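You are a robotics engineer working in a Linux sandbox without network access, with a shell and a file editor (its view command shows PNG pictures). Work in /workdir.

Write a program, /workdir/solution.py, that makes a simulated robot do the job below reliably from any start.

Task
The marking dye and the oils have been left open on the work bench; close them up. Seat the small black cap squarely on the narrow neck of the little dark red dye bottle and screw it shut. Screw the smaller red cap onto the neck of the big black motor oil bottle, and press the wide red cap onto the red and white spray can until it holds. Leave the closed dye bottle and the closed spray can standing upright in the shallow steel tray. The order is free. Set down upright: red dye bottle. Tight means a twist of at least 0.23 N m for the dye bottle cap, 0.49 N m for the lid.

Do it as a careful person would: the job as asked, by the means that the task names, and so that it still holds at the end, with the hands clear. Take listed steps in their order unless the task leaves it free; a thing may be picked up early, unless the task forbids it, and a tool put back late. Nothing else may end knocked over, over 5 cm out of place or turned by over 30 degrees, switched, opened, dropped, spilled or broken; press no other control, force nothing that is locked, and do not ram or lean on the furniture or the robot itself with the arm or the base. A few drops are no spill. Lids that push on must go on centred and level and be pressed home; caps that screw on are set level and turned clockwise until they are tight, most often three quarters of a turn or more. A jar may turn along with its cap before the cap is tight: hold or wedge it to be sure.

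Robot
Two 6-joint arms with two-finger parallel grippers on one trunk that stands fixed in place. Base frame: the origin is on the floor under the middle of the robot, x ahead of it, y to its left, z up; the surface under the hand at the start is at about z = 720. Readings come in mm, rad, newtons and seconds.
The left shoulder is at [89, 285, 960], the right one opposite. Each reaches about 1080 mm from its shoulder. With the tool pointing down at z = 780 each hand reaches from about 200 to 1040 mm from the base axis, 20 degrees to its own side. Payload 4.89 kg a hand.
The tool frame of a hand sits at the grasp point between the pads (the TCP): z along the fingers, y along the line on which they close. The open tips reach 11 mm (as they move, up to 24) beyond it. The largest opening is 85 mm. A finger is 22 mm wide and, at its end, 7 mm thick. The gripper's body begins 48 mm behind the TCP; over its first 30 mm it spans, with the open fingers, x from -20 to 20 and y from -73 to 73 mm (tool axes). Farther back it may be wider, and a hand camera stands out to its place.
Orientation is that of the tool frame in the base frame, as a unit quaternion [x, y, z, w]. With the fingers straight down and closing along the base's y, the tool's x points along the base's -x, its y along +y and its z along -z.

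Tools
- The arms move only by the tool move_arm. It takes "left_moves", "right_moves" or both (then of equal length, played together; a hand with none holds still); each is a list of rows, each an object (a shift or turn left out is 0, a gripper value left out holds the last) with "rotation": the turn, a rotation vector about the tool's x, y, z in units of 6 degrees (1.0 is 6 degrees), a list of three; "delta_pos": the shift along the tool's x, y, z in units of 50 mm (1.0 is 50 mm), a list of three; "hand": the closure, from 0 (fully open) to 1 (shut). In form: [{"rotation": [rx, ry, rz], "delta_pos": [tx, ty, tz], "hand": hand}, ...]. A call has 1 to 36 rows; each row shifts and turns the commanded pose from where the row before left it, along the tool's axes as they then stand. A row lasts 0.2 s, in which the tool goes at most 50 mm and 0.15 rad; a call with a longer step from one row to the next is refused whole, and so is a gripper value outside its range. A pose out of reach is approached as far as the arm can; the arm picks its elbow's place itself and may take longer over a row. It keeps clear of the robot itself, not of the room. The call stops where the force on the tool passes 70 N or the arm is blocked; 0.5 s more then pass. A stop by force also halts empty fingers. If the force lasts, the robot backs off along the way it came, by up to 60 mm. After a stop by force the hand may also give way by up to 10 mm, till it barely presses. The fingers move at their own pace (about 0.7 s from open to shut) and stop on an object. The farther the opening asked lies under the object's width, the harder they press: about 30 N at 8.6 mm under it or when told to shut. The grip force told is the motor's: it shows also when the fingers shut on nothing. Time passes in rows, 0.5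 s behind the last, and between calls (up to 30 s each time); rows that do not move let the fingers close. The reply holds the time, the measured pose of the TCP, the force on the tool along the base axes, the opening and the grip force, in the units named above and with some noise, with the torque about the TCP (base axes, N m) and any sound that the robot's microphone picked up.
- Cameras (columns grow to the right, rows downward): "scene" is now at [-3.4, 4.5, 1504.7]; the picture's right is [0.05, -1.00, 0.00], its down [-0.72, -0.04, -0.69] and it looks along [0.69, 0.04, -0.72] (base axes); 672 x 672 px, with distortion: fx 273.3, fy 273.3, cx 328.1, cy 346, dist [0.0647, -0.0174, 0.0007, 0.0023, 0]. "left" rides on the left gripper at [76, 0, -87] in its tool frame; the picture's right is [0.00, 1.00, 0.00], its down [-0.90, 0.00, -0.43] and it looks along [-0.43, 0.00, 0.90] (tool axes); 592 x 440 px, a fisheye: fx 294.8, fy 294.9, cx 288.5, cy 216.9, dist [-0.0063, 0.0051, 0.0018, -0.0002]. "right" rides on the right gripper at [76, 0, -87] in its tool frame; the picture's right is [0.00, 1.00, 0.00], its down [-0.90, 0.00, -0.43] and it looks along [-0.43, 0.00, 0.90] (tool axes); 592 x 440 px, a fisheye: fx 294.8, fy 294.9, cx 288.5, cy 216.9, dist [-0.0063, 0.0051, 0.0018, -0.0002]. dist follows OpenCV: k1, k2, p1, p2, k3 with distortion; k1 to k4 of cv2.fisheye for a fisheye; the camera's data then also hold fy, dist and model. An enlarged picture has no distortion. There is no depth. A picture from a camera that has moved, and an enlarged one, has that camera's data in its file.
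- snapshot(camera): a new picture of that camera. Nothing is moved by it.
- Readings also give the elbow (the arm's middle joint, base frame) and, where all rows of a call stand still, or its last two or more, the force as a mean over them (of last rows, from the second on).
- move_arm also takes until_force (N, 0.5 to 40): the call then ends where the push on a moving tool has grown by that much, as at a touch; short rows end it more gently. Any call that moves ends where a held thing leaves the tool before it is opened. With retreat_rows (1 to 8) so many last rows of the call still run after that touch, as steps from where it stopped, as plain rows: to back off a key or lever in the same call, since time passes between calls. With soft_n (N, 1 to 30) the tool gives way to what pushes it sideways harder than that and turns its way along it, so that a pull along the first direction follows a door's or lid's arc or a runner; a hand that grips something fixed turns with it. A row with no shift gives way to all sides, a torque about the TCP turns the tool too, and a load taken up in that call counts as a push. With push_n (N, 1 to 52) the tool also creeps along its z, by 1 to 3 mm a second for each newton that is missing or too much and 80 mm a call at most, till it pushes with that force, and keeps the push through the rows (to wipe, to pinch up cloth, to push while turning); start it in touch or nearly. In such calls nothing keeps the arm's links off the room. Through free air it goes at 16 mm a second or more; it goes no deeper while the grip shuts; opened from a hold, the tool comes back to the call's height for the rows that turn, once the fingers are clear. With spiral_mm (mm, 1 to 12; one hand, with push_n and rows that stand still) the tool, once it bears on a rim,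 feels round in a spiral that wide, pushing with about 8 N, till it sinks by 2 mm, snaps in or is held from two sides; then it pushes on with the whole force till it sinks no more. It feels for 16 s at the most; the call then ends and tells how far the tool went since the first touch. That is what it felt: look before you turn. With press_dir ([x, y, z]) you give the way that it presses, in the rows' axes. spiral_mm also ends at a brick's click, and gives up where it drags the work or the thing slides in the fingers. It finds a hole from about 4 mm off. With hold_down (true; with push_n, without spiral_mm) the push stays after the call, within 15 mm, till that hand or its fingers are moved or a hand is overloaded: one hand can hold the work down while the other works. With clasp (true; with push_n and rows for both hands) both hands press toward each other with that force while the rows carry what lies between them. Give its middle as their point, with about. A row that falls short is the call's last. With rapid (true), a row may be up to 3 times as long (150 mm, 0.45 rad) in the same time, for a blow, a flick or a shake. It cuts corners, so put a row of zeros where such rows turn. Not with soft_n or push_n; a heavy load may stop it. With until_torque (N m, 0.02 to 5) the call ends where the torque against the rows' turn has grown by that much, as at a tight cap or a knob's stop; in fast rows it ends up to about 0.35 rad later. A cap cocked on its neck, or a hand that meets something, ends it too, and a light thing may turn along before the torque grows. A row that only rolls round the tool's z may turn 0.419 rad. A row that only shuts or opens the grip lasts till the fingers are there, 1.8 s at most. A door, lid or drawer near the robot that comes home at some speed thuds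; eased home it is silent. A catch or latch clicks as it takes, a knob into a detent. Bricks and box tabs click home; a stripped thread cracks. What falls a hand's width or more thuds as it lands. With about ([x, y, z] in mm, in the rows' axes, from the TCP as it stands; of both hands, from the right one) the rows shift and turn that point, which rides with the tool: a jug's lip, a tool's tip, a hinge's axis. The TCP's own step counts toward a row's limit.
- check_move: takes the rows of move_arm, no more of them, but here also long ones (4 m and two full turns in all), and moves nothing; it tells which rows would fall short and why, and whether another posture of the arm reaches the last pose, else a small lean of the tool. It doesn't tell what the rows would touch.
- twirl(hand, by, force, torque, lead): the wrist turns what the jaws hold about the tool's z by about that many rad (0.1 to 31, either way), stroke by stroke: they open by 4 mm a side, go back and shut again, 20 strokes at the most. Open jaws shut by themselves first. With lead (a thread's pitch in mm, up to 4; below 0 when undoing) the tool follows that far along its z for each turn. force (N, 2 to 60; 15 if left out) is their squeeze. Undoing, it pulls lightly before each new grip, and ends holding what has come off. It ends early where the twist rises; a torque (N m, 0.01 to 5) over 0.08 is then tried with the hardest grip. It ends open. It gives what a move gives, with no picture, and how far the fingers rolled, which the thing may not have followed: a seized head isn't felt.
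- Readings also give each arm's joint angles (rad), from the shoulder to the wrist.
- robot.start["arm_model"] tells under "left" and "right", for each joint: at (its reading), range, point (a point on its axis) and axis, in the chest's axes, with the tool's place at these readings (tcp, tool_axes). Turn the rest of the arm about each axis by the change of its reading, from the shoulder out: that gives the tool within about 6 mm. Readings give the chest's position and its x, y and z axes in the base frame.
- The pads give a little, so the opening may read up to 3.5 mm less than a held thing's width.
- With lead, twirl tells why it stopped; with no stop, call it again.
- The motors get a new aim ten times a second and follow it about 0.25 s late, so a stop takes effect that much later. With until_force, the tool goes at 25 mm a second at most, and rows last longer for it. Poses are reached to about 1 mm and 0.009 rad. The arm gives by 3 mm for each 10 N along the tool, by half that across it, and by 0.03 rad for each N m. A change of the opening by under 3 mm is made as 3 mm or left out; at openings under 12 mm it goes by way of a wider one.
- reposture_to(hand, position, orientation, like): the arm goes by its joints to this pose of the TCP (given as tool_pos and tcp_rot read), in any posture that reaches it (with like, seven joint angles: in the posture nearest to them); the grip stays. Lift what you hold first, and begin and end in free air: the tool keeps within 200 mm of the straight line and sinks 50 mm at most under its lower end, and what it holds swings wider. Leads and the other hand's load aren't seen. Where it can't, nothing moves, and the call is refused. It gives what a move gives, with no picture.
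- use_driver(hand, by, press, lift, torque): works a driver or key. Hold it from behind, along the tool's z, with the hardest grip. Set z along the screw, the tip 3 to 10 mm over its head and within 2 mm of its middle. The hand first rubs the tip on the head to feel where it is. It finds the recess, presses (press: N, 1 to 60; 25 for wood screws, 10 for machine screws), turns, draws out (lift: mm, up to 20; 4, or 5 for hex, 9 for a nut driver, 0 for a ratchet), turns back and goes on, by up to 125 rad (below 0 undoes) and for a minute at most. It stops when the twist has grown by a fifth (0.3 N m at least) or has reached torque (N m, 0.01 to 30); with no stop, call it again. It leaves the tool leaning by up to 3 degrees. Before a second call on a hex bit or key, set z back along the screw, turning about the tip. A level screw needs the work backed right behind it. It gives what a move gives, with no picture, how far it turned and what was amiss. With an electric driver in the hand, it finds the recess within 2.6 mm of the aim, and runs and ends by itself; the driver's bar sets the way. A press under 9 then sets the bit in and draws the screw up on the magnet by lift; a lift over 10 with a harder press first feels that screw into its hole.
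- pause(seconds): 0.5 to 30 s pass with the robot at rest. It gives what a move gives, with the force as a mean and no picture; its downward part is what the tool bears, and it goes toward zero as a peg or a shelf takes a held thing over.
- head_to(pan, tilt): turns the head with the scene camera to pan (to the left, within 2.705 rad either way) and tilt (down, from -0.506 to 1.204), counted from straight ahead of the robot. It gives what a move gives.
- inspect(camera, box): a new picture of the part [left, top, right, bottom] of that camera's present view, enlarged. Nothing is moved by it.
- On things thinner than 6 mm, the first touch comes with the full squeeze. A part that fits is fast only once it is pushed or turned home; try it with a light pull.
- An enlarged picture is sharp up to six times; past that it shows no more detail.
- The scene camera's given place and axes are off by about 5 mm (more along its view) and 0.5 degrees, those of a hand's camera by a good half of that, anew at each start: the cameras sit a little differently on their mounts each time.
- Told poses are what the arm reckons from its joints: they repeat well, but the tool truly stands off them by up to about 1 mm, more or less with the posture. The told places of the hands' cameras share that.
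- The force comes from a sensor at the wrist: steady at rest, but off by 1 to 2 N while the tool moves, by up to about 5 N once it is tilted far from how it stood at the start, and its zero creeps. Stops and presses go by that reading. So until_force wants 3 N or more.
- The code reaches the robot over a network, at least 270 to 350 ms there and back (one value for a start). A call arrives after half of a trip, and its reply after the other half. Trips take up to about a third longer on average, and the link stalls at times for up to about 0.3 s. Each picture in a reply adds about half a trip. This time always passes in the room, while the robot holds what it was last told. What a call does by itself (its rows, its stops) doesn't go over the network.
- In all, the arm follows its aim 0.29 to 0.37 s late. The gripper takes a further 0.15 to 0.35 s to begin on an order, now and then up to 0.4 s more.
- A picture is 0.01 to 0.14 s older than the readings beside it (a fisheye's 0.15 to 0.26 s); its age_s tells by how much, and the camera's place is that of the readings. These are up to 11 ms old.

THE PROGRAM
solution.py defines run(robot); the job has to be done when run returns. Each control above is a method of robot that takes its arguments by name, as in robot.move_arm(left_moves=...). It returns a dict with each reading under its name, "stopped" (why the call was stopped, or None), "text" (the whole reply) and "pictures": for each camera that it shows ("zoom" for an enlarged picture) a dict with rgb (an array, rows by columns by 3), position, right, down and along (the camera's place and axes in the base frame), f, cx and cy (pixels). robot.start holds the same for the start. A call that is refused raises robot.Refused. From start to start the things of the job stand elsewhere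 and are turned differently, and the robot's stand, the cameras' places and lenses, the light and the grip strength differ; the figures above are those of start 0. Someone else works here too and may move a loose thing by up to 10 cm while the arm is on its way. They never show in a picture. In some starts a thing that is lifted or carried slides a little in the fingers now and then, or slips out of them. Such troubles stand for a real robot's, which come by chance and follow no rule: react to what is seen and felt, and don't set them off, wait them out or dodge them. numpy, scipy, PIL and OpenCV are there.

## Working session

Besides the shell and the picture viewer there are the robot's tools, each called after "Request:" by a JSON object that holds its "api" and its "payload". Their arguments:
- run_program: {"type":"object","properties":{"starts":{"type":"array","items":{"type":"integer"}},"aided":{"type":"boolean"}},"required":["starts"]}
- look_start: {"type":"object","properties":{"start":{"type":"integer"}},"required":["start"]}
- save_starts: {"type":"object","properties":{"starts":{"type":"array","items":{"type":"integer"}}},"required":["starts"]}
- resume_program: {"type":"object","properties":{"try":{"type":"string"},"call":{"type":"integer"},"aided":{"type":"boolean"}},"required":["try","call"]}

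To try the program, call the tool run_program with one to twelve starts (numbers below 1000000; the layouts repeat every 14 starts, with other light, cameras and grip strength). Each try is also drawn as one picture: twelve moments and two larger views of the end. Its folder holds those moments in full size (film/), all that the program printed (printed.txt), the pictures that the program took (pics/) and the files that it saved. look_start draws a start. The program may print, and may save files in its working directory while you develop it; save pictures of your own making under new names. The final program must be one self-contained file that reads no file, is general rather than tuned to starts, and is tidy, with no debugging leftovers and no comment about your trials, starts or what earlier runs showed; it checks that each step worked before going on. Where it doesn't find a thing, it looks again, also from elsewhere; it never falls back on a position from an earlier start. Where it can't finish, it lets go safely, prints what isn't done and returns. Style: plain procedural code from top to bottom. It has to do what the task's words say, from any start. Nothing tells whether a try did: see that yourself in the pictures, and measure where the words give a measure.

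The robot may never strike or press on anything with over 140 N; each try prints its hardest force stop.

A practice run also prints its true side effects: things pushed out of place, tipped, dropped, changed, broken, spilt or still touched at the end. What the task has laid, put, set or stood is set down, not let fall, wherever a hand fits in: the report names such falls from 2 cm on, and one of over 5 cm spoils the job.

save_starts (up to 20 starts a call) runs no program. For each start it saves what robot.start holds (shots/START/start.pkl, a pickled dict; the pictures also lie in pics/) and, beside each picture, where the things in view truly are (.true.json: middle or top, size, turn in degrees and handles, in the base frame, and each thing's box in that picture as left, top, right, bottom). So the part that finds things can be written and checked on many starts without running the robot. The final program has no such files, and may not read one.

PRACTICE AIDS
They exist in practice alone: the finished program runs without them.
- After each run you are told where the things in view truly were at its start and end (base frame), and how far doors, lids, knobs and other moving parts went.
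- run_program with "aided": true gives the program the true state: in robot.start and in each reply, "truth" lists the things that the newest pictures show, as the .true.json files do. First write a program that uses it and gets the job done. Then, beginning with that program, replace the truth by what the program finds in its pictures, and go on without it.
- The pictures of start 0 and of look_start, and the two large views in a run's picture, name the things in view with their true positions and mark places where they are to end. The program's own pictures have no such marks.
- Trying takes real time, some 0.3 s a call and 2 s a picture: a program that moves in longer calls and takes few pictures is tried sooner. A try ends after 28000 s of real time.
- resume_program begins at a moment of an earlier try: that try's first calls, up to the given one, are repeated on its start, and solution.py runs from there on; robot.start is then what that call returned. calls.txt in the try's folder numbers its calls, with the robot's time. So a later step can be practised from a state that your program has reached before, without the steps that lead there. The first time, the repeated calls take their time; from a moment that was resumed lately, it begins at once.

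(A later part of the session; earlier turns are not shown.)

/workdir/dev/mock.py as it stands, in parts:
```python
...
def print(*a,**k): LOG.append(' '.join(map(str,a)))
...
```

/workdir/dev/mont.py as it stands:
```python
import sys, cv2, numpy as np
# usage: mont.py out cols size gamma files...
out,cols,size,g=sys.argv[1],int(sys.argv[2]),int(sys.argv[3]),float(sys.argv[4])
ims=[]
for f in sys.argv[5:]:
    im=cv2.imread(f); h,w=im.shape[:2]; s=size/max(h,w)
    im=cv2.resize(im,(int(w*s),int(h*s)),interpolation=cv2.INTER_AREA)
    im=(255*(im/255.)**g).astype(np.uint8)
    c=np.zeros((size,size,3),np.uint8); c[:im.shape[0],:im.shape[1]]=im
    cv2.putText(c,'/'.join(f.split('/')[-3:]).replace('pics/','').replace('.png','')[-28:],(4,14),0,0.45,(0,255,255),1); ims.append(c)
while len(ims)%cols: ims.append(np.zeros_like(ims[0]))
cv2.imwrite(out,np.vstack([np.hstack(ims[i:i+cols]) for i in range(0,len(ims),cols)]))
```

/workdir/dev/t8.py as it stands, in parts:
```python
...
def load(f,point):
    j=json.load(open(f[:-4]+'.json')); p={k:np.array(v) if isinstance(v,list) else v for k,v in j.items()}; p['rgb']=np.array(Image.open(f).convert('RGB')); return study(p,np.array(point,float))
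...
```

View /tmp/m1.png

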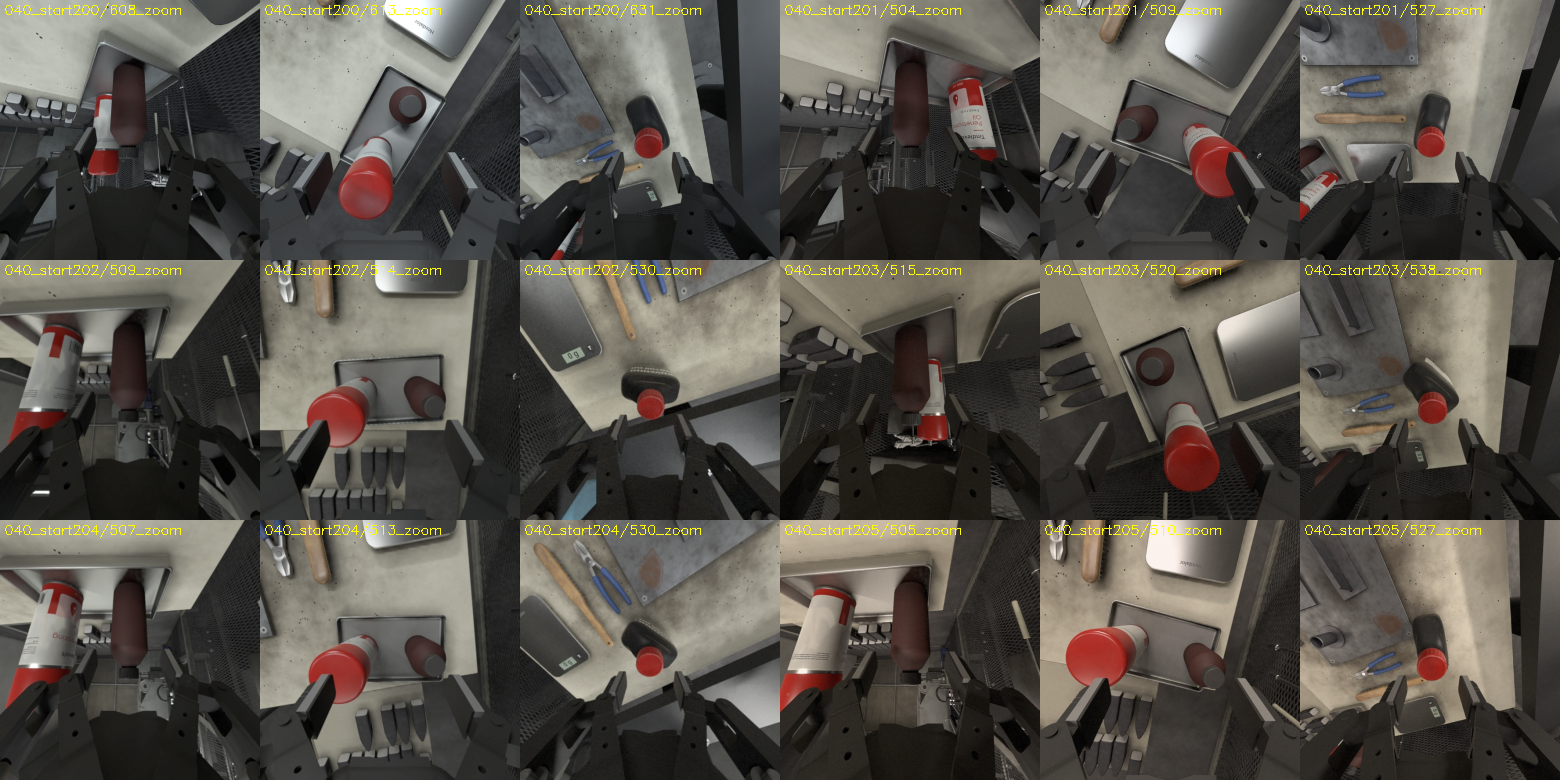

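View /tmp/m2.png

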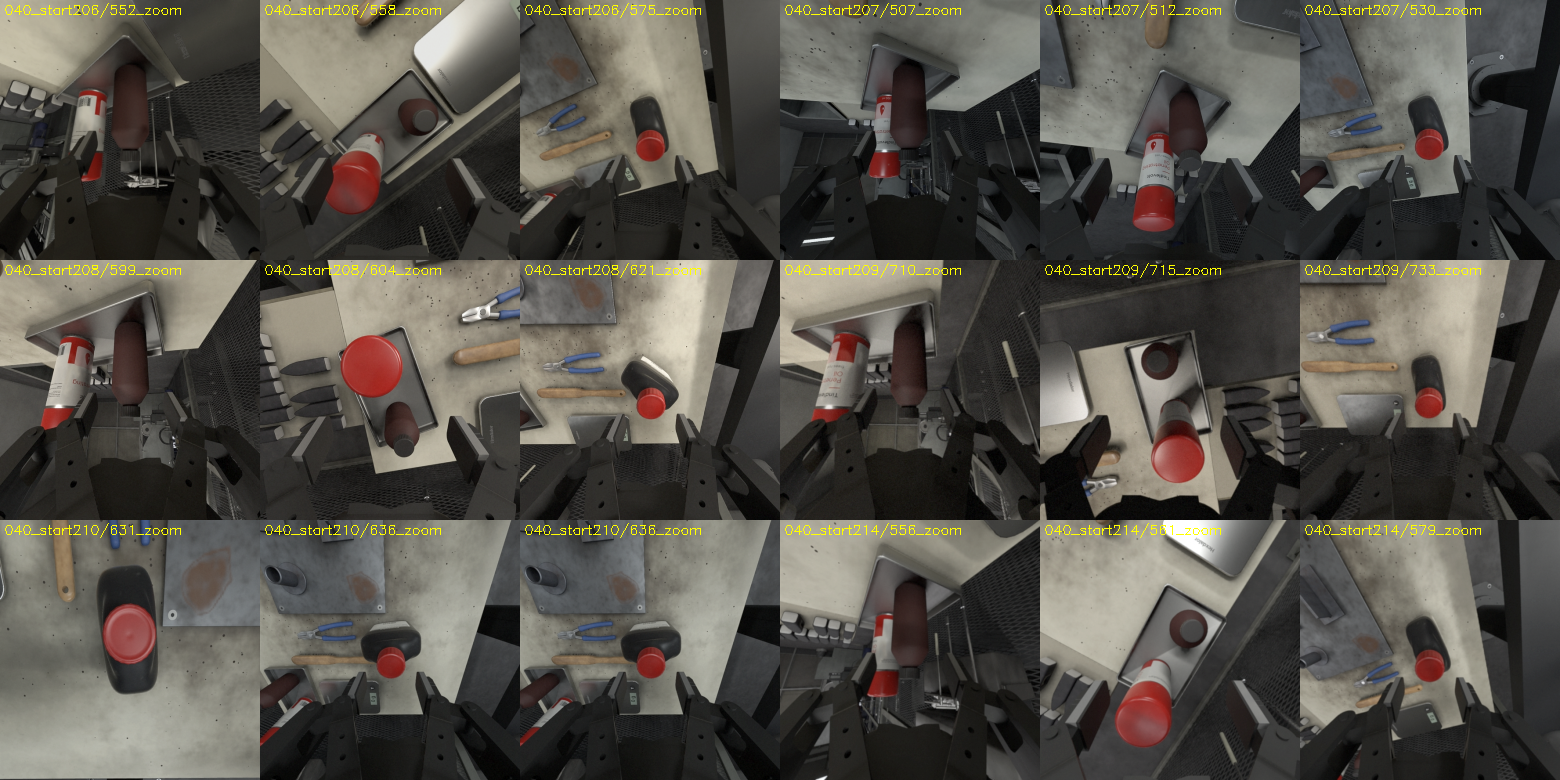

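```bash
cd /workdir && python - <<'E'
import glob,json
for s in (206,208,209,210):
    d=f'runs/040_start{s}'
    fs=sorted(glob.glob(d+'/pics/*_zoom.png'))
    print(s,len(fs))
    print(' '.join('%s:%s'%(f.split('/')[-1][:3],','.join('%d'%v for v in json.load(open(f[:-3]+'json'))['position'])) for f in fs if json.load(open(f[:-3]+'json'))['position'][2]>1400 or s==210))
E
```

```text
206 89
008:-11,0,1493 009:-11,0,1493 134:-11,0,1493 135:-11,0,1493 219:-11,0,1493 220:-11,0,1493 284:-11,0,1493 285:-11,0,1493 359:-11,0,1493 360:-11,0,1493 433:-11,0,1493 492:-11,0,1493 561:-11,0,1493
208 97
008:-11,0,1493 009:-11,0,1493 164:-11,0,1493 166:-11,0,1493 234:-11,0,1493 235:-11,0,1493 308:-11,0,1493 309:-11,0,1493 349:-11,0,1493 350:-11,0,1493 430:-11,0,1493 486:-11,0,1493 537:-11,0,1493 607:-11,0,1493
209 114
008:-11,0,1493 009:-11,0,1493 216:-11,0,1493 217:-11,0,1493 280:-11,0,1493 281:-11,0,1493 357:-11,0,1493 358:-11,0,1493 463:-11,0,1493 464:-11,0,1493 508:-11,0,1493 509:-11,0,1493 578:-11,0,1493 650:-11,0,1493 718:-11,0,1493
210 103
008:-11,0,1493 009:-11,0,1493 017:591,-25,1131 021:593,-24,1131 028:404,-258,1071 032:403,-258,1071 041:520,304,1049 045:521,303,1048 052:444,45,932 057:445,45,932 067:455,-94,955 072:454,-95,955 082:476,147,924 087:476,147,924 096:402,-253,1070 100:401,-252,1071 108:450,-91,955 113:451,-89,955 117:392,-41,909 129:400,-251,1071 162:-11,0,1493 163:-11,0,1493 170:594,-19,1133 173:593,-20,1132 181:440,50,931 186:440,51,931 190:374,11,901 201:594,-20,1131 231:-11,0,1493 232:-11,0,1493 238:513,305,1048 241:514,303,1049 249:471,151,924 253:470,149,924 258:404,188,901 276:-11,0,1493 277:-11,0,1493 283:504,205,924 288:506,204,924 292:501,208,924 298:514,305,1049 301:514,305,1049 309:500,208,924 313:499,208,925 317:559,256,901 328:514,305,1049 365:-11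,0,1493 366:-11,0,1493 371:822,207,1038 381:401,-253,1070 384:402,-253,1071 391:285,-114,843 395:323,-162,809 398:324,-162,823 401:324,-161,839 404:324,-162,854 407:323,-162,870 410:324,-162,884 414:323,-161,900 417:324,-162,914 420:323,-161,930 428:855,196,815 432:809,157,850 437:841,118,1040 440:-11,0,1493 448:514,305,1049 451:514,304,1049 457:364,388,854 461:407,364,807 465:408,365,820 468:408,363,836 471:407,364,852 474:408,364,867 477:407,364,882 480:408,365,895 483:408,364,912 486:407,365,925 493:293,154,807 496:245,163,856 502:412,135,1047 505:412,134,1048 509:425,58,1007 554:-11,0,1493 559:1004,239,1070 566:413,134,1049 570:411,134,1049 574:246,105,856 578:295,114,807 581:295,114,822 584:294,114,837 587:295,114,852 590:295,114,867 593:295,114,882 596:295,114,897 600:295,114,912 603:296,114,926 610:844,133,811 613:796,125,861 618:819,188,1040 621:-11,0,1493 627:593,-20,1133 631:594,-18,1133 636:593,-97,1084
```

```bash
cd /workdir && P=runs/040_start; python dev/mont.py /tmp/m3.png 4 380 0.8 ${P}210/pics/613_zoom.png ${P}210/pics/618_zoom.png ${P}210/pics/276_zoom.png ${P}210/pics/283_zoom.png ${P}206/pics/134_zoom.png ${P}206/pics/219_zoom.png ${P}206/pics/284_zoom.png ${P}206/pics/359_zoom.png ${P}208/pics/308_zoom.png ${P}208/pics/349_zoom.png ${P}208/pics/486_zoom.png ${P}208/pics/537_zoom.png
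```

```text
(no output)
```

View /tmp/m3.png

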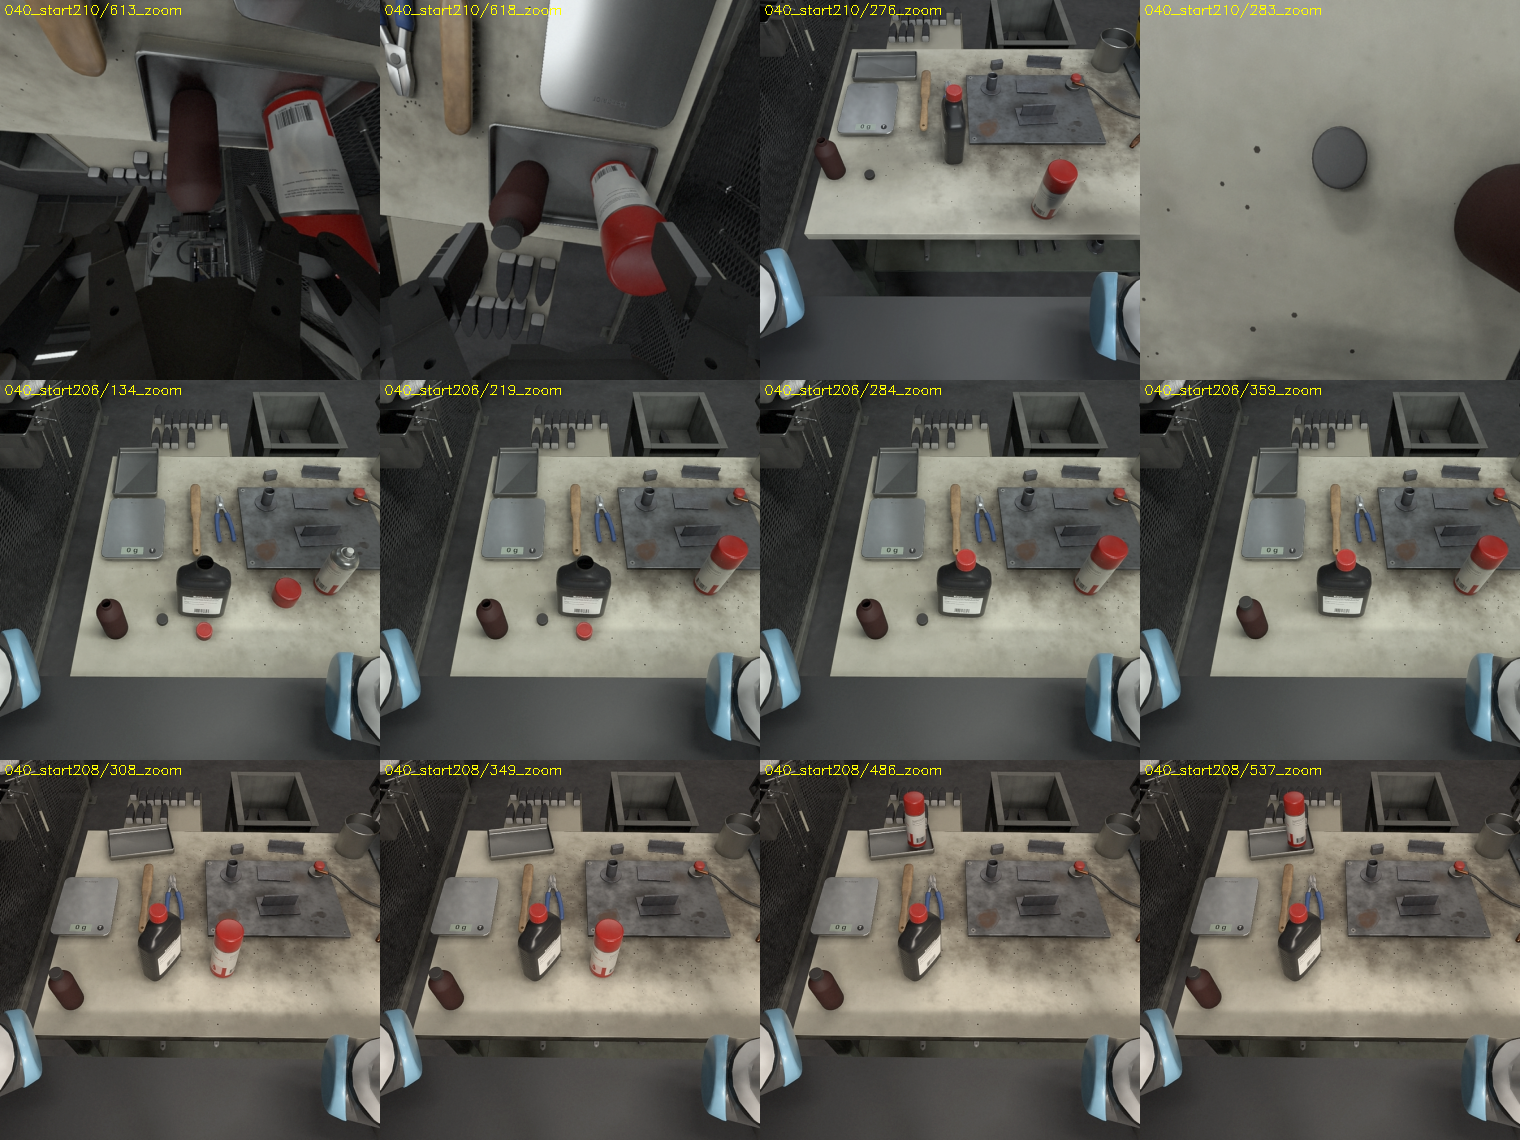

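Request:
{"api": "run_program", "payload": {"starts": [211,212,213,224,225,226,227,229,231,233,235,237]}}

```text
start 211: the program ran to its end; ended at 1061 s after 558 calls; force stops 0; side effects: none; picture: runs/041_start211/film.png
truly, at the start (base frame, mm): marking dye bottle middle [332.0, 238.0, 789.0], turned 5.0 degrees; steel parts tray middle [715.0, 205.0, 731.0], turned -88.0 degrees; motor oil bottle middle [341.0, 72.0, 831.0], turned 103.0 degrees; penetrating oil can middle [358.0, -118.0, 801.0], turned -31.0 degrees; worn dressing stone middle [765.0, 525.0, 1059.0], turned -65.0 degrees; worn dressing stone middle [780.0, 600.0, 1055.0], turned -100.0 degrees; worn dressing stone middle [865.0, 555.0, 1057.0], turned -55.0 degrees; grease tin lid middle [765.0, 612.0, 926.0], turned -90.0 degrees; sanding drum middle [945.0, 522.0, 1051.0], turned -90.0 degrees; steel pipe foot middle [640.0, -200.0, 759.0], turned -90.0 degrees; grease tin middle [765.0, 612.0, 867.0], turned -90.0 degrees; long tee wrench middle [753.0, 454.0, 790.0], turned -104.0 degrees; steel tee bracket middle [515.0, -330.0, 757.0], turned -86.0 degrees; middle tee wrench middle [830.0, 444.0, 805.0], turned -52.0 degrees; pliers middle [552.0, -28.0, 728.0], turned 5.0 degrees; sanding drum middle [940.0, 615.0, 1065.0], turned -90.0 degrees
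truly, at the end (base frame, mm): marking dye bottle middle [717.0, 257.0, 793.0], turned 75.0 degrees; steel parts tray middle [715.0, 205.0, 731.0], turned -88.0 degrees; motor oil bottle middle [341.0, 73.0, 831.0], turned 103.0 degrees; penetrating oil can middle [716.0, 144.0, 805.0], turned -25.0 degrees; worn dressing stone middle [765.0, 525.0, 1059.0], turned -65.0 degrees; steel tee bracket middle [515.0, -330.0, 757.0], turned -86.0 degrees; worn dressing stone middle [780.0, 600.0, 1055.0], turned -100.0 degrees; earth magnet middle [648.0, -476.0, 755.0], turned -115.0 degrees; steel base plate middle [645.0, -335.0, 736.0], turned -93.0 degrees
truly, parts that move: bench scale tare button slides from 0 (shut) to 2 (open) mm: -0 at the start, -0 to -0 on the way, -0 at the end

start 212: the program ran to its end; ended at 957 s after 513 calls; force stops 0; side effects: none; picture: runs/041_start212/film.png
truly, at the start (base frame, mm): marking dye bottle middle [335.0, 273.0, 789.0], turned 95.0 degrees; steel parts tray middle [799.0, 208.0, 731.0], turned 95.0 degrees; motor oil bottle middle [365.0, -15.0, 831.0], turned -115.0 degrees; penetrating oil can middle [326.0, -181.0, 801.0], turned 97.0 degrees; worn dressing stone middle [765.0, 575.0, 1059.0], turned -65.0 degrees; bench scale middle [547.0, 240.0, 729.0], turned -90.0 degrees; steel pipe foot middle [640.0, -150.0, 759.0], turned -90.0 degrees; bench scale tare button middle [461.0, 185.0, 739.0], slid to -0.0 (shut 0.0, open 2.0); steel tee bracket middle [515.0, -280.0, 757.0], turned -86.0 degrees; pliers middle [589.0, -23.0, 728.0], turned 5.0 degrees; worn dressing stone middle [780.0, 650.0, 1055.0], turned -100.0 degrees; long tee wrench middle [753.0, 504.0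, 790.0], turned -104.0 degrees; steel base plate middle [645.0, -285.0, 736.0], turned -93.0 degrees; wire brush middle [572.0, 65.0, 740.0], turned 0.0 degrees; worn dressing stone middle [865.0, 605.0, 1057.0], turned -55.0 degrees; middle tee wrench middle [830.0, 494.0, 805.0], turned -52.0 degrees
truly, at the end (base frame, mm): marking dye bottle middle [795.0, 266.0, 793.0], turned 35.0 degrees; steel parts tray middle [799.0, 208.0, 731.0], turned 95.0 degrees; motor oil bottle middle [364.0, -15.0, 831.0], turned -115.0 degrees; penetrating oil can middle [803.0, 151.0, 805.0], turned -133.0 degrees; worn dressing stone middle [765.0, 575.0, 1059.0], turned -65.0 degrees; steel tee bracket middle [515.0, -280.0, 757.0], turned -86.0 degrees; earth magnet middle [648.0, -426.0, 755.0], turned -115.0 degrees; lid middle [364.0, -15.0, 936.0], turned 6.0 degrees; drive wheel middle [650.0, -665.0, 850.0], turned to 0.0 degrees (shut 0.0, open 360.0)
truly, parts that move: bench scale tare button slides from 0 (shut) to 2 (open) mm: -0 at the start, -0 to -0 on the way, -0 at the end; drive wheel turns from 0 (shut) to 360 (open) degrees: 0 at the start, 0 to 0 on the way, 0 at the end

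start 213: the program ran to its end; ended at 961 s after 513 calls; force stops 0; side effects: none; picture: runs/041_start213/film.png
truly, at the start (base frame, mm): marking dye bottle middle [293.0, 103.0, 789.0], turned 18.0 degrees; steel parts tray middle [797.0, 202.0, 731.0], turned 112.0 degrees; motor oil bottle middle [362.0, -115.0, 831.0], turned -65.0 degrees; penetrating oil can middle [259.0, -250.0, 801.0], turned -62.0 degrees; wire brush middle [530.0, 15.0, 740.0], turned 0.0 degrees; bench scale middle [505.0, 190.0, 729.0], turned -90.0 degrees; steel tee bracket middle [565.0, -330.0, 757.0], turned -86.0 degrees; bench scale tare button middle [419.0, 135.0, 739.0], slid to -0.0 (shut 0.0, open 2.0); steel pipe foot middle [690.0, -200.0, 759.0], turned -90.0 degrees; pliers middle [547.0, -73.0, 728.0], turned 5.0 degrees; steel base plate middle [695.0, -335.0, 736.0], turned -93.0 degrees
truly, at the end (base frame, mm): marking dye bottle middle [774.0, 255.0, 793.0], turned -13.0 degrees; steel parts tray middle [797.0, 202.0, 731.0], turned 112.0 degrees; motor oil bottle middle [363.0, -116.0, 831.0], turned -65.0 degrees; penetrating oil can middle [818.0, 145.0, 805.0], turned 90.0 degrees; lid middle [363.0, -116.0, 936.0], turned 7.0 degrees; steel tee bracket middle [565.0, -330.0, 757.0], turned -86.0 degrees; worn dressing stone middle [815.0, 525.0, 1059.0], turned -65.0 degrees
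truly, parts that move: bench scale tare button slides from 0 (shut) to 2 (open) mm: -0 at the start, -0 to -0 on the way, -0 at the end

start 224: the program ran to its end; ended at 1128 s after 606 calls; force stops 0; side effects: none; picture: runs/041_start224/film.png
truly, at the start (base frame, mm): marking dye bottle middle [514.0, 305.0, 789.0], turned 32.0 degrees; steel parts tray middle [956.0, 210.0, 731.0], turned -88.0 degrees; motor oil bottle middle [594.0, -20.0, 831.0], turned -174.0 degrees; penetrating oil can middle [402.0, -253.0, 801.0], turned 98.0 degrees; bench scale tare button middle [665.0, 185.0, 739.0], slid to -0.0 (shut 0.0, open 2.0); bench scale middle [751.0, 240.0, 729.0], turned -90.0 degrees; worn dressing stone middle [965.0, 575.0, 1059.0], turned -65.0 degrees; lid middle [451.0, -90.0, 743.0], turned -90.0 degrees; dye bottle cap middle [471.0, 150.0, 727.0], turned -90.0 degrees
truly, at the end (base frame, mm): marking dye bottle middle [961.0, 156.0, 793.0], turned 14.0 degrees; steel parts tray middle [956.0, 210.0, 731.0], turned -88.0 degrees; motor oil bottle middle [594.0, -21.0, 831.0], turned -174.0 degrees; penetrating oil can middle [951.0, 267.0, 805.0], turned -173.0 degrees; lid middle [594.0, -21.0, 936.0], turned 7.0 degrees
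truly, parts that move: bench scale tare button slides from 0 (shut) to 2 (open) mm: -0 at the start, -0 to -0 on the way, -0 at the end

start 225: the program ran to its end; ended at 990 s after 529 calls; force stops 0; side effects: none; picture: runs/041_start225/film.png
truly, at the start (base frame, mm): marking dye bottle middle [332.0, 238.0, 789.0], turned 5.0 degrees; steel parts tray middle [715.0, 205.0, 731.0], turned -88.0 degrees; motor oil bottle middle [341.0, 72.0, 831.0], turned 103.0 degrees; penetrating oil can middle [358.0, -118.0, 801.0], turned -31.0 degrees; worn dressing stone middle [765.0, 525.0, 1059.0], turned -65.0 degrees; worn dressing stone middle [780.0, 600.0, 1055.0], turned -100.0 degrees; grease tin lid middle [765.0, 612.0, 926.0], turned -90.0 degrees; steel pipe foot middle [640.0, -200.0, 759.0], turned -90.0 degrees; worn dressing stone middle [865.0, 555.0, 1057.0], turned -55.0 degrees
truly, at the end (base frame, mm): marking dye bottle middle [717.0, 256.0, 793.0], turned 75.0 degrees; steel parts tray middle [715.0, 205.0, 731.0], turned -88.0 degrees; motor oil bottle middle [342.0, 73.0, 831.0], turned 103.0 degrees; penetrating oil can middle [720.0, 142.0, 805.0], turned -23.0 degrees; worn dressing stone middle [765.0, 525.0, 1059.0], turned -65.0 degrees; steel tee bracket middle [515.0, -330.0, 757.0], turned -86.0 degrees; worn dressing stone middle [780.0, 600.0, 1055.0], turned -100.0 degrees; earth magnet middle [648.0, -476.0, 755.0], turned -115.0 degrees; steel base plate middle [645.0, -335.0, 736.0], turned -93.0 degrees
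truly, parts that move: bench scale tare button slides from 0 (shut) to 2 (open) mm: -0 at the start, -0 to -0 on the way, -0 at the end

start 226: the program ran to its end; ended at 936 s after 503 calls; force stops 0; side effects: none; picture: runs/041_start226/film.png
truly, at the start (base frame, mm): marking dye bottle middle [335.0, 273.0, 789.0], turned 95.0 degrees; steel parts tray middle [799.0, 208.0, 731.0], turned 95.0 degrees; motor oil bottle middle [365.0, -15.0, 831.0], turned -115.0 degrees; penetrating oil can middle [326.0, -181.0, 801.0], turned 97.0 degrees; worn dressing stone middle [765.0, 575.0, 1059.0], turned -65.0 degrees; worn dressing stone middle [780.0, 650.0, 1055.0], turned -100.0 degrees; worn dressing stone middle [865.0, 605.0, 1057.0], turned -55.0 degrees; middle tee wrench middle [830.0, 494.0, 805.0], turned -52.0 degrees; grease tin lid middle [765.0, 662.0, 926.0], turned -90.0 degrees; long tee wrench middle [753.0, 504.0, 790.0], turned -104.0 degrees; sanding drum middle [945.0, 572.0, 1051.0], turned -90.0 degrees; wad of cotton waste middle [935.0, 571.0, 951.0]; short tee wrench middle [898.0, 498.0, 828.0], turned -28.0 degrees; grease tin middle [765.0, 662.0, 867.0], turned -90.0 degrees; steel tee bracket middle [515.0, -280.0, 757.0], turned -86.0 degrees; sanding drum middle [940.0, 665.0, 1065.0], turned -90.0 degrees
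truly, at the end (base frame, mm): marking dye bottle middle [790.0, 268.0, 793.0], turned 45.0 degrees; steel parts tray middle [799.0, 208.0, 731.0], turned 95.0 degrees; motor oil bottle middle [365.0, -15.0, 831.0], turned -115.0 degrees; penetrating oil can middle [801.0, 150.0, 805.0], turned -133.0 degrees; worn dressing stone middle [765.0, 575.0, 1059.0], turned -65.0 degrees; steel tee bracket middle [515.0, -280.0, 757.0], turned -86.0 degrees; earth magnet middle [648.0, -426.0, 755.0], turned -115.0 degrees; lid middle [365.0, -15.0, 936.0], turned 8.0 degrees; drive wheel middle [650.0, -665.0, 850.0], turned to 0.0 degrees (shut 0.0, open 360.0)
truly, parts that move: drive wheel turns from 0 (shut) to 360 (open) degrees: 0 at the start, 0 to 0 on the way, 0 at the end; bench scale tare button slides from 0 (shut) to 2 (open) mm: -0 at the start, -0 to -0 on the way, -0 at the end

start 227: the program ran to its end; ended at 986 s after 515 calls; force stops 0; side effects: none; picture: runs/041_start227/film.png
truly, at the start (base frame, mm): marking dye bottle middle [293.0, 103.0, 789.0], turned 18.0 degrees; steel parts tray middle [797.0, 202.0, 731.0], turned 112.0 degrees; motor oil bottle middle [362.0, -115.0, 831.0], turned -65.0 degrees; penetrating oil can middle [259.0, -250.0, 801.0], turned -62.0 degrees; steel tee bracket middle [565.0, -330.0, 757.0], turned -86.0 degrees; steel base plate middle [695.0, -335.0, 736.0], turned -93.0 degrees; earth magnet middle [698.0, -476.0, 755.0], turned -115.0 degrees; steel pipe foot middle [690.0, -200.0, 759.0], turned -90.0 degrees
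truly, at the end (base frame, mm): marking dye bottle middle [768.0, 259.0, 793.0], turned -22.0 degrees; steel parts tray middle [797.0, 202.0, 731.0], turned 112.0 degrees; motor oil bottle middle [361.0, -115.0, 831.0], turned -65.0 degrees; penetrating oil can middle [812.0, 150.0, 805.0], turned 89.0 degrees; lid middle [361.0, -115.0, 936.0], turned 6.0 degrees; steel tee bracket middle [565.0, -330.0, 757.0], turned -86.0 degrees; worn dressing stone middle [815.0, 525.0, 1059.0], turned -65.0 degrees
truly, parts that move: bench scale tare button slides from 0 (shut) to 2 (open) mm: -0 at the start, -0 to -0 on the way, -0 at the end

start 229: the program ran to its end; ended at 978 s after 526 calls; force stops 0; side effects: none; picture: runs/041_start229/film.png
truly, at the start (base frame, mm): marking dye bottle middle [352.0, 244.0, 789.0], turned 35.0 degrees; steel parts tray middle [847.0, 251.0, 731.0], turned -81.0 degrees; motor oil bottle middle [428.0, 49.0, 831.0], turned 75.0 degrees; penetrating oil can middle [422.0, -363.0, 801.0], turned -84.0 degrees; steel tee bracket middle [565.0, -280.0, 757.0], turned -86.0 degrees; bench scale tare button middle [522.0, 185.0, 739.0], slid to -0.0 (shut 0.0, open 2.0); steel base plate middle [695.0, -285.0, 736.0], turned -93.0 degrees
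truly, at the end (base frame, mm): marking dye bottle middle [861.0, 194.0, 793.0], turned 41.0 degrees; steel parts tray middle [847.0, 251.0, 731.0], turned -81.0 degrees; motor oil bottle middle [429.0, 49.0, 831.0], turned 75.0 degrees; penetrating oil can middle [842.0, 307.0, 805.0], turned -15.0 degrees; steel tee bracket middle [565.0, -280.0, 757.0], turned -86.0 degrees
truly, parts that move: bench scale tare button slides from 0 (shut) to 2 (open) mm: -0 at the start, -0 to -0 on the way, -0 at the end; drive wheel turns from 0 (shut) to 360 (open) degrees: 0 at the start, 0 to 0 on the way, 0 at the end; torch trigger slides from 0 (shut) to 5 (open) mm: -0 at the start, -0 to -0 on the way, -0 at the end; bench grinder start button slides from 0 (shut) to 5 (open) mm: -0 at the start, -0 to -0 on the way, -0 at the end

start 231: the program ran to its end; ended at 984 s after 516 calls; force stops 0; side effects: none; picture: runs/041_start231/film.png
truly, at the start (base frame, mm): marking dye bottle middle [264.0, 204.0, 789.0], turned -90.0 degrees; steel parts tray middle [878.0, 250.0, 731.0], turned 92.0 degrees; motor oil bottle middle [455.0, -84.0, 831.0], turned 128.0 degrees; penetrating oil can middle [383.0, -218.0, 801.0], turned 12.0 degrees; bench scale tare button middle [562.0, 185.0, 739.0], slid to -0.0 (shut 0.0, open 2.0); bench scale middle [648.0, 240.0, 729.0], turned -90.0 degrees; dye bottle cap middle [368.0, 150.0, 727.0], turned -90.0 degrees; wire brush middle [673.0, 65.0, 740.0], turned 0.0 degrees; lid middle [338.0, 50.0, 731.0], turned -90.0 degrees; steel tee bracket middle [615.0, -280.0, 757.0], turned -86.0 degrees
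truly, at the end (base frame, mm): marking dye bottle middle [881.0, 189.0, 793.0], turned -95.0 degrees; steel parts tray middle [878.0, 250.0, 731.0], turned 92.0 degrees; motor oil bottle middle [455.0, -84.0, 831.0], turned 127.0 degrees; penetrating oil can middle [878.0, 304.0, 805.0], turned 82.0 degrees; lid middle [455.0, -84.0, 936.0], turned 7.0 degrees; steel tee bracket middle [615.0, -280.0, 757.0], turned -86.0 degrees
truly, parts that move: bench scale tare button slides from 0 (shut) to 2 (open) mm: -0 at the start, -0 to -0 on the way, -0 at the end

start 233: the program ran to its end; ended at 961 s after 512 calls; force stops 0; side effects: none; picture: runs/041_start233/film.png
truly, at the start (base frame, mm): marking dye bottle middle [388.0, 215.0, 789.0], turned -12.0 degrees; steel parts tray middle [844.0, 160.0, 731.0], turned -94.0 degrees; motor oil bottle middle [412.0, -117.0, 831.0], turned 82.0 degrees; penetrating oil can middle [228.0, -239.0, 801.0], turned -36.0 degrees; steel tee bracket middle [565.0, -330.0, 757.0], turned -86.0 degrees; steel pipe foot middle [690.0, -200.0, 759.0], turned -90.0 degrees; steel base plate middle [695.0, -335.0, 736.0], turned -93.0 degrees; bench scale tare button middle [503.0, 135.0, 739.0], slid to -0.0 (shut 0.0, open 2.0); worn dressing stone middle [815.0, 525.0, 1059.0], turned -65.0 degrees; bench scale middle [589.0, 190.0, 729.0], turned -90.0 degrees; earth magnet middle [698.0, -476.0, 755.0], turned -115.0 degrees; pliers middle [631.0, -73.0, 728.0], turned 5.0 degrees; steel lug middle [810.0, -230.0, 735.0], turned -75.0 degrees
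truly, at the end (base frame, mm): marking dye bottle middle [850.0, 213.0, 793.0], turned -23.0 degrees; steel parts tray middle [844.0, 160.0, 731.0], turned -94.0 degrees; motor oil bottle middle [411.0, -116.0, 831.0], turned 82.0 degrees; penetrating oil can middle [842.0, 100.0, 805.0], turned 14.0 degrees; lid middle [411.0, -116.0, 936.0], turned 8.0 degrees; steel tee bracket middle [565.0, -330.0, 757.0], turned -86.0 degrees; worn dressing stone middle [815.0, 525.0, 1059.0], turned -65.0 degrees
truly, parts that move: bench scale tare button slides from 0 (shut) to 2 (open) mm: -0 at the start, -0 to -0 on the way, -0 at the end

start 235: the program ran to its end; ended at 1060 s after 548 calls; force stops 0; side effects: none; picture: runs/041_start235/film.png
truly, at the start (base frame, mm): marking dye bottle middle [464.0, 227.0, 789.0], turned -85.0 degrees; steel parts tray middle [968.0, 115.0, 731.0], turned 165.0 degrees; motor oil bottle middle [449.0, -20.0, 831.0], turned -80.0 degrees; penetrating oil can middle [388.0, -198.0, 801.0], turned -114.0 degrees; steel tee bracket middle [715.0, -280.0, 757.0], turned -86.0 degrees; steel base plate middle [845.0, -285.0, 736.0], turned -93.0 degrees; steel pipe foot middle [840.0, -150.0, 759.0], turned -90.0 degrees; earth magnet middle [848.0, -426.0, 755.0], turned -115.0 degrees; pliers middle [699.0, -23.0, 728.0], turned 5.0 degrees
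truly, at the end (base frame, mm): marking dye bottle middle [909.0, 133.0, 793.0], turned -85.0 degrees; steel parts tray middle [968.0, 115.0, 731.0], turned 165.0 degrees; motor oil bottle middle [449.0, -19.0, 831.0], turned -81.0 degrees; penetrating oil can middle [1020.0, 96.0, 805.0], turned -73.0 degrees; lid middle [449.0, -19.0, 936.0], turned 5.0 degrees
truly, parts that move: bench scale tare button slides from 0 (shut) to 2 (open) mm: -0 at the start, -0 to -0 on the way, -0 at the end

start 237: the program ran to its end; ended at 966 s after 538 calls; force stops 0; side effects: none; picture: runs/041_start237/film.png
truly, at the start (base frame, mm): marking dye bottle middle [263.0, 187.0, 789.0], turned -9.0 degrees; steel parts tray middle [900.0, 184.0, 731.0], turned -86.0 degrees; motor oil bottle middle [409.0, 84.0, 831.0], turned 102.0 degrees; penetrating oil can middle [466.0, -104.0, 801.0], turned -46.0 degrees; worn dressing stone middle [865.0, 525.0, 1059.0], turned -65.0 degrees; steel tee bracket middle [615.0, -330.0, 757.0], turned -86.0 degrees; steel pipe foot middle [740.0, -200.0, 759.0], turned -90.0 degrees; worn dressing stone middle [880.0, 600.0, 1055.0], turned -100.0 degrees; pliers middle [652.0, -25.0, 728.0], turned 5.0 degrees; steel base plate middle [745.0, -335.0, 736.0], turned -93.0 degrees; wire brush middle [635.0, 63.0, 740.0], turned 0.0 degrees; grease tin lid middle [865.0, 612.0, 926.0], turned -90.0 degrees; steel lug middle [860.0, -230.0, 735.0], turned -75.0 degrees; bench scale middle [610.0, 238.0, 729.0], turned -90.0 degrees; worn dressing stone middle [965.0, 555.0, 1057.0], turned -55.0 degrees
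truly, at the end (base frame, mm): marking dye bottle middle [896.0, 244.0, 793.0], turned -88.0 degrees; steel parts tray middle [900.0, 184.0, 731.0], turned -86.0 degrees; motor oil bottle middle [409.0, 84.0, 831.0], turned 101.0 degrees; penetrating oil can middle [905.0, 122.0, 805.0], turned -70.0 degrees; steel tee bracket middle [615.0, -330.0, 757.0], turned -86.0 degrees
truly, parts that move: bench scale tare button slides from 0 (shut) to 2 (open) mm: -0 at the start, -0 to -0 on the way, -0 at the end
```

```bash
cd /workdir && for d in runs/041_*; do echo "== $d $(cat $d/printed.txt)"; done; python - <<'E'
import glob,json
rows=[]
for d in sorted(glob.glob('runs/041_*')):
    fs=sorted(glob.glob(d+'/pics/*_zoom.png'))
    pos=lambda f: json.load(open(f[:-3]+'json'))['position']
    last=max(i for i,f in enumerate(fs) if pos(f)[2]>1400)
    while pos(fs[last])[2]>1400: last-=1
    rows.append((fs[last-1],fs[last],fs[-1]))
open('/tmp/a.txt','w').write(' '.join(' '.join(r) for r in rows))
E
python dev/mont.py /tmp/m1.png 9 200 0.8 $(cat /tmp/a.txt); cmp solution.py dev/old/clean_040.py && cmp solution.py runs/041_start211/solution.py && echo same; cat src/d_see.py
```

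```text
== runs/041_start211 
== runs/041_start212 
== runs/041_start213 
== runs/041_start224 
== runs/041_start225 
== runs/041_start226 
== runs/041_start227 
== runs/041_start229 
== runs/041_start231 
== runs/041_start233 
== runs/041_start235 
== runs/041_start237 
same


# ---------------------------------------------------------------- finding things in a picture

def pixels_of(picture, points):
    rays = points - picture['position']
    depth = np.maximum(rays @ picture['along'], 1.0)
    return np.stack([picture['cx'] + picture['f'] * (rays @ picture['right']) / depth,
                     picture['cy'] + picture['f'] * (rays @ picture['down']) / depth], axis=-1).astype(np.float32)


def sample(image, pixels):
    return cv2.remap(image, pixels, None, cv2.INTER_LINEAR)


def ramp(values, low, high):
    return np.clip((values - low) / (high - low), 0, 1)


def study(picture, point):
    """Add maps of the colours and of the edges' directions, as sharp as 2 mm at that point."""
    blur = max(1.0, 1.8 * picture['f'] / ((point - picture['position']) @ picture['along']))
    image = picture['rgb'].astype(np.float32)
    pixels = image[::6, ::6].reshape(-1, 3)
    bright = np.argsort(pixels.min(axis=1))[int(0.7 * len(pixels)):int(0.95 * len(pixels))]
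    image /= np.median(pixels[bright], axis=0) + 1
    r, g, b = np.moveaxis(cv2.GaussianBlur(image, (0, 0), 0.6 * blur), 2, 0)
    light, tint, blue = (r + g + b) / 3, (r - g) / (r + g + 0.05), (b - g) / (b + g + 0.05)
    picture['reddish'] = reddish = ramp(tint, 0.05, 0.12) * ramp((g - b) / (np.abs(r - g) + 0.02), 0.45, 0.25)
    picture['neutral'] = neutral = ramp(np.abs(tint), 0.1, 0.05)
    picture['red'] = reddish * np.maximum(ramp(tint, 0.27, 0.38), ramp(light, 0.42, 0.55))
    picture['maroon'] = reddish * ramp(tint, 0.38, 0.3)
    picture['black'] = neutral * ramp(light, 0.8, 0.5)
    picture['steel'] = neutral * ramp(blue, 0.0, 0.025)
    picture['bench'] = ramp(blue, 0.025, 0.01) * ramp(light, 0.3, 0.45)
    down, right = np.gradient(cv2.GaussianBlur(np.log(image + 0.1), (0, 0), 0.6 * blur) * blur, axis=(0, 1))
    edges = np.stack([right ** 2 - down ** 2, 2 * right * down, right ** 2 + down ** 2], axis=2).mean(axis=3)
    edges = cv2.GaussianBlur(edges, (0, 0), 0.7 * blur)
    picture['edges'] = edges / (edges[..., 2:] + 0.04 * np.sqrt(edges[..., 2:]) + 1e-9)
    picture['edges'][..., 2] = 0.0  # the credit for an edge of any direction, given only where the view is blocked
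    return picture


def section(level, yaw, count=32):
    """Points at even steps round a section, and the direction along it at each."""
    height, length, width, corner = level if len(level) == 4 else (level[0], *[level[1]] * 3)
    turn = (np.arange(65) + 0.5) * np.pi / 32
    rim = np.sign(np.cos(turn)) * (length - corner) + 1j * np.sign(np.sin(turn)) * (width - corner)
    rim += corner * np.exp(1j * turn)
    way = np.append(0, np.cumsum(np.abs(np.diff(rim))))
    rim = np.interp((np.arange(count) + 0.5) * way[-1] / count, way, rim)
    x, y, z = rim.real, rim.imag, np.full(count, height)
    if len(level) == 3:
        x, y, z = z, x, y + level[2]
    plan = (x + 1j * y) * np.exp(1j * np.radians(yaw))
    points = np.stack([plan.real, plan.imag, BENCH + z], axis=1)
    return points, unit(np.roll(points, -1, axis=0) - np.roll(points, 1, axis=0))


def outline(picture, shape, place, count=48):
    """Points along the thing's outline, counted from its foot, and the direction along it at each."""
    corners = np.vstack([section(level, place[2], 96)[0] for level in shape])
    rays = corners + [*place[:2], 0.0] - picture['position']
    view = unit(rays.mean(axis=0))
    across = unit(np.cross(view, picture['down']))
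    axes = np.stack([across, np.cross(view, across)])
    flat = (rays @ axes.T) / (rays @ view)[:, None]
    loop = cv2.convexHull((1000 * flat).astype(np.float32), returnPoints=False)[:, 0]
    loop = np.append(loop, loop[0])
    steps = np.diff(flat[loop], axis=0)
    way = np.append(0, np.cumsum(np.linalg.norm(steps, axis=1)))
    marks = (np.arange(count) + 0.5) * way[-1] / count
    along = unit(steps[np.searchsorted(way, marks) - 1])
    points = np.stack([np.interp(marks, way, corners[loop, k]) for k in range(3)], axis=1)
    return points, along @ axes


def edge_match(picture, feet, points, along):
    """How well edges in the picture follow the closed line of points, in all of its parts, for each foot."""
    tangents = np.diff(pixels_of(picture, feet.mean(axis=0) + np.array([points, points + along])), axis=0)[0] @ [1, 1j]
    twice = -(tangents / (np.abs(tangents) + 1e-9)) ** 2
    edges = sample(picture['edges'], pixels_of(picture, feet + points))
    agreement = edges[..., 0] * twice.real + edges[..., 1] * twice.imag + edges[..., 2]
    parts = agreement.reshape(len(feet), 8, -1).mean(axis=2)
    return np.exp(np.log(np.maximum(parts, 0) + 0.1).mean(axis=1)) - 0.1


def likeness(picture, look, place, shifts):
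    """How well the picture shows a thing of that look at each shift from the place, from 0 to 1."""
    feet = np.c_[shifts + place[:2], np.zeros(len(shifts))][:, None]
    edges, paints = [edge_match(picture, feet, *outline(picture, LOOKS[look]['body'], place))], []
    for level in LOOKS[look].get('rims', ()):
        points, along = section(level, place[2])
        edges.append(edge_match(picture, feet, points, along))
    for colour, slope, level in LOOKS[look]['paint']:
        points, along = section(level, place[2], 16)
        axis = unit(np.cross(along[0], along[4]))
        facing = np.cross(along, axis) * np.cos(np.radians(slope)) + axis * np.sin(np.radians(slope))
        seen = (facing * unit(picture['position'] - points - [*place[:2], 0.0])).sum(axis=1) > 0.25
        if seen.sum() > 1:
            paints.append(sample(picture[colour], pixels_of(picture, feet + points[seen])).mean(axis=1))
    if not paints:
        return np.zeros(len(shifts))
    return np.mean(edges, axis=0) * np.sqrt(np.mean(paints, axis=0) * (0.1 + 0.9 * np.min(paints, axis=0)))


def grid(reach, step):
    line = np.arange(-reach, reach + step / 2, step)
    return np.stack(np.meshgrid(line, line), axis=-1).reshape(-1, 2)


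def best_near(picture, look, place, reach, step, turns):
    shifts, best = grid(reach, step), (-1.0, place)
    for turn in turns if 'period' in LOOKS[look] else [0.0]:
        scores = likeness(picture, look, place + [0, 0, turn], shifts)
        if scores.max() > best[0]:
            best = (scores.max(), place + np.append(shifts[scores.argmax()], turn))
    return best


def find(picture, look, spots, reach=32):
    """The best match for a thing of that look within reach of the spots, as (likeness, place)."""
    turns = range(0, LOOKS[look].get('period', 0), 10)
    seeds = [best_near(picture, look, np.array([x, y, 0.0]), reach, 4, turns) for x, y in spots]
    found = []
    for _, place in sorted(seeds, key=lambda seed: -seed[0])[:5]:
        _, place = best_near(picture, look, place, 4, 2, (-6, -3, 0, 3, 6))
        found.append(best_near(picture, look, place, 2, 1, (-2, -1, 0, 1, 2)))
    return max(found, key=lambda match: match[0])


def level_rings(height, radii):
    """Points on circles about the origin, one row for each radius."""
    plan = np.outer(radii, np.exp(1j * np.linspace(0, 2 * np.pi, 90, endpoint=False)))
    return np.stack([plan.real, plan.imag, np.full(plan.shape, BENCH + height)], axis=-1)


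def centre_of_rings(picture, look, place):
    """The point, near the place, about which a round thing seen from above is most nearly round."""
    height, inner, outer = LOOKS[look]['rings']
    rings = level_rings(height, np.arange(inner, outer, 0.2))
    image = picture['rgb'].astype(np.float32)
    logs = cv2.GaussianBlur(np.log(image + 0.05 * image.mean()), (0, 0), 1.2)

    def roundness(centre):
        steps = np.diff(sample(logs, pixels_of(picture, rings + [*centre, 0.0])), axis=0)
        return ((steps / (np.abs(steps) + 0.05)).mean(axis=1) ** 2).sum()
    centre = place[:2]
    for reach, step in ((3.0, 0.5), (0.4, 0.1)):
        centre = max(centre + grid(reach, step), key=roundness)
    return np.append(centre, place[2])
```

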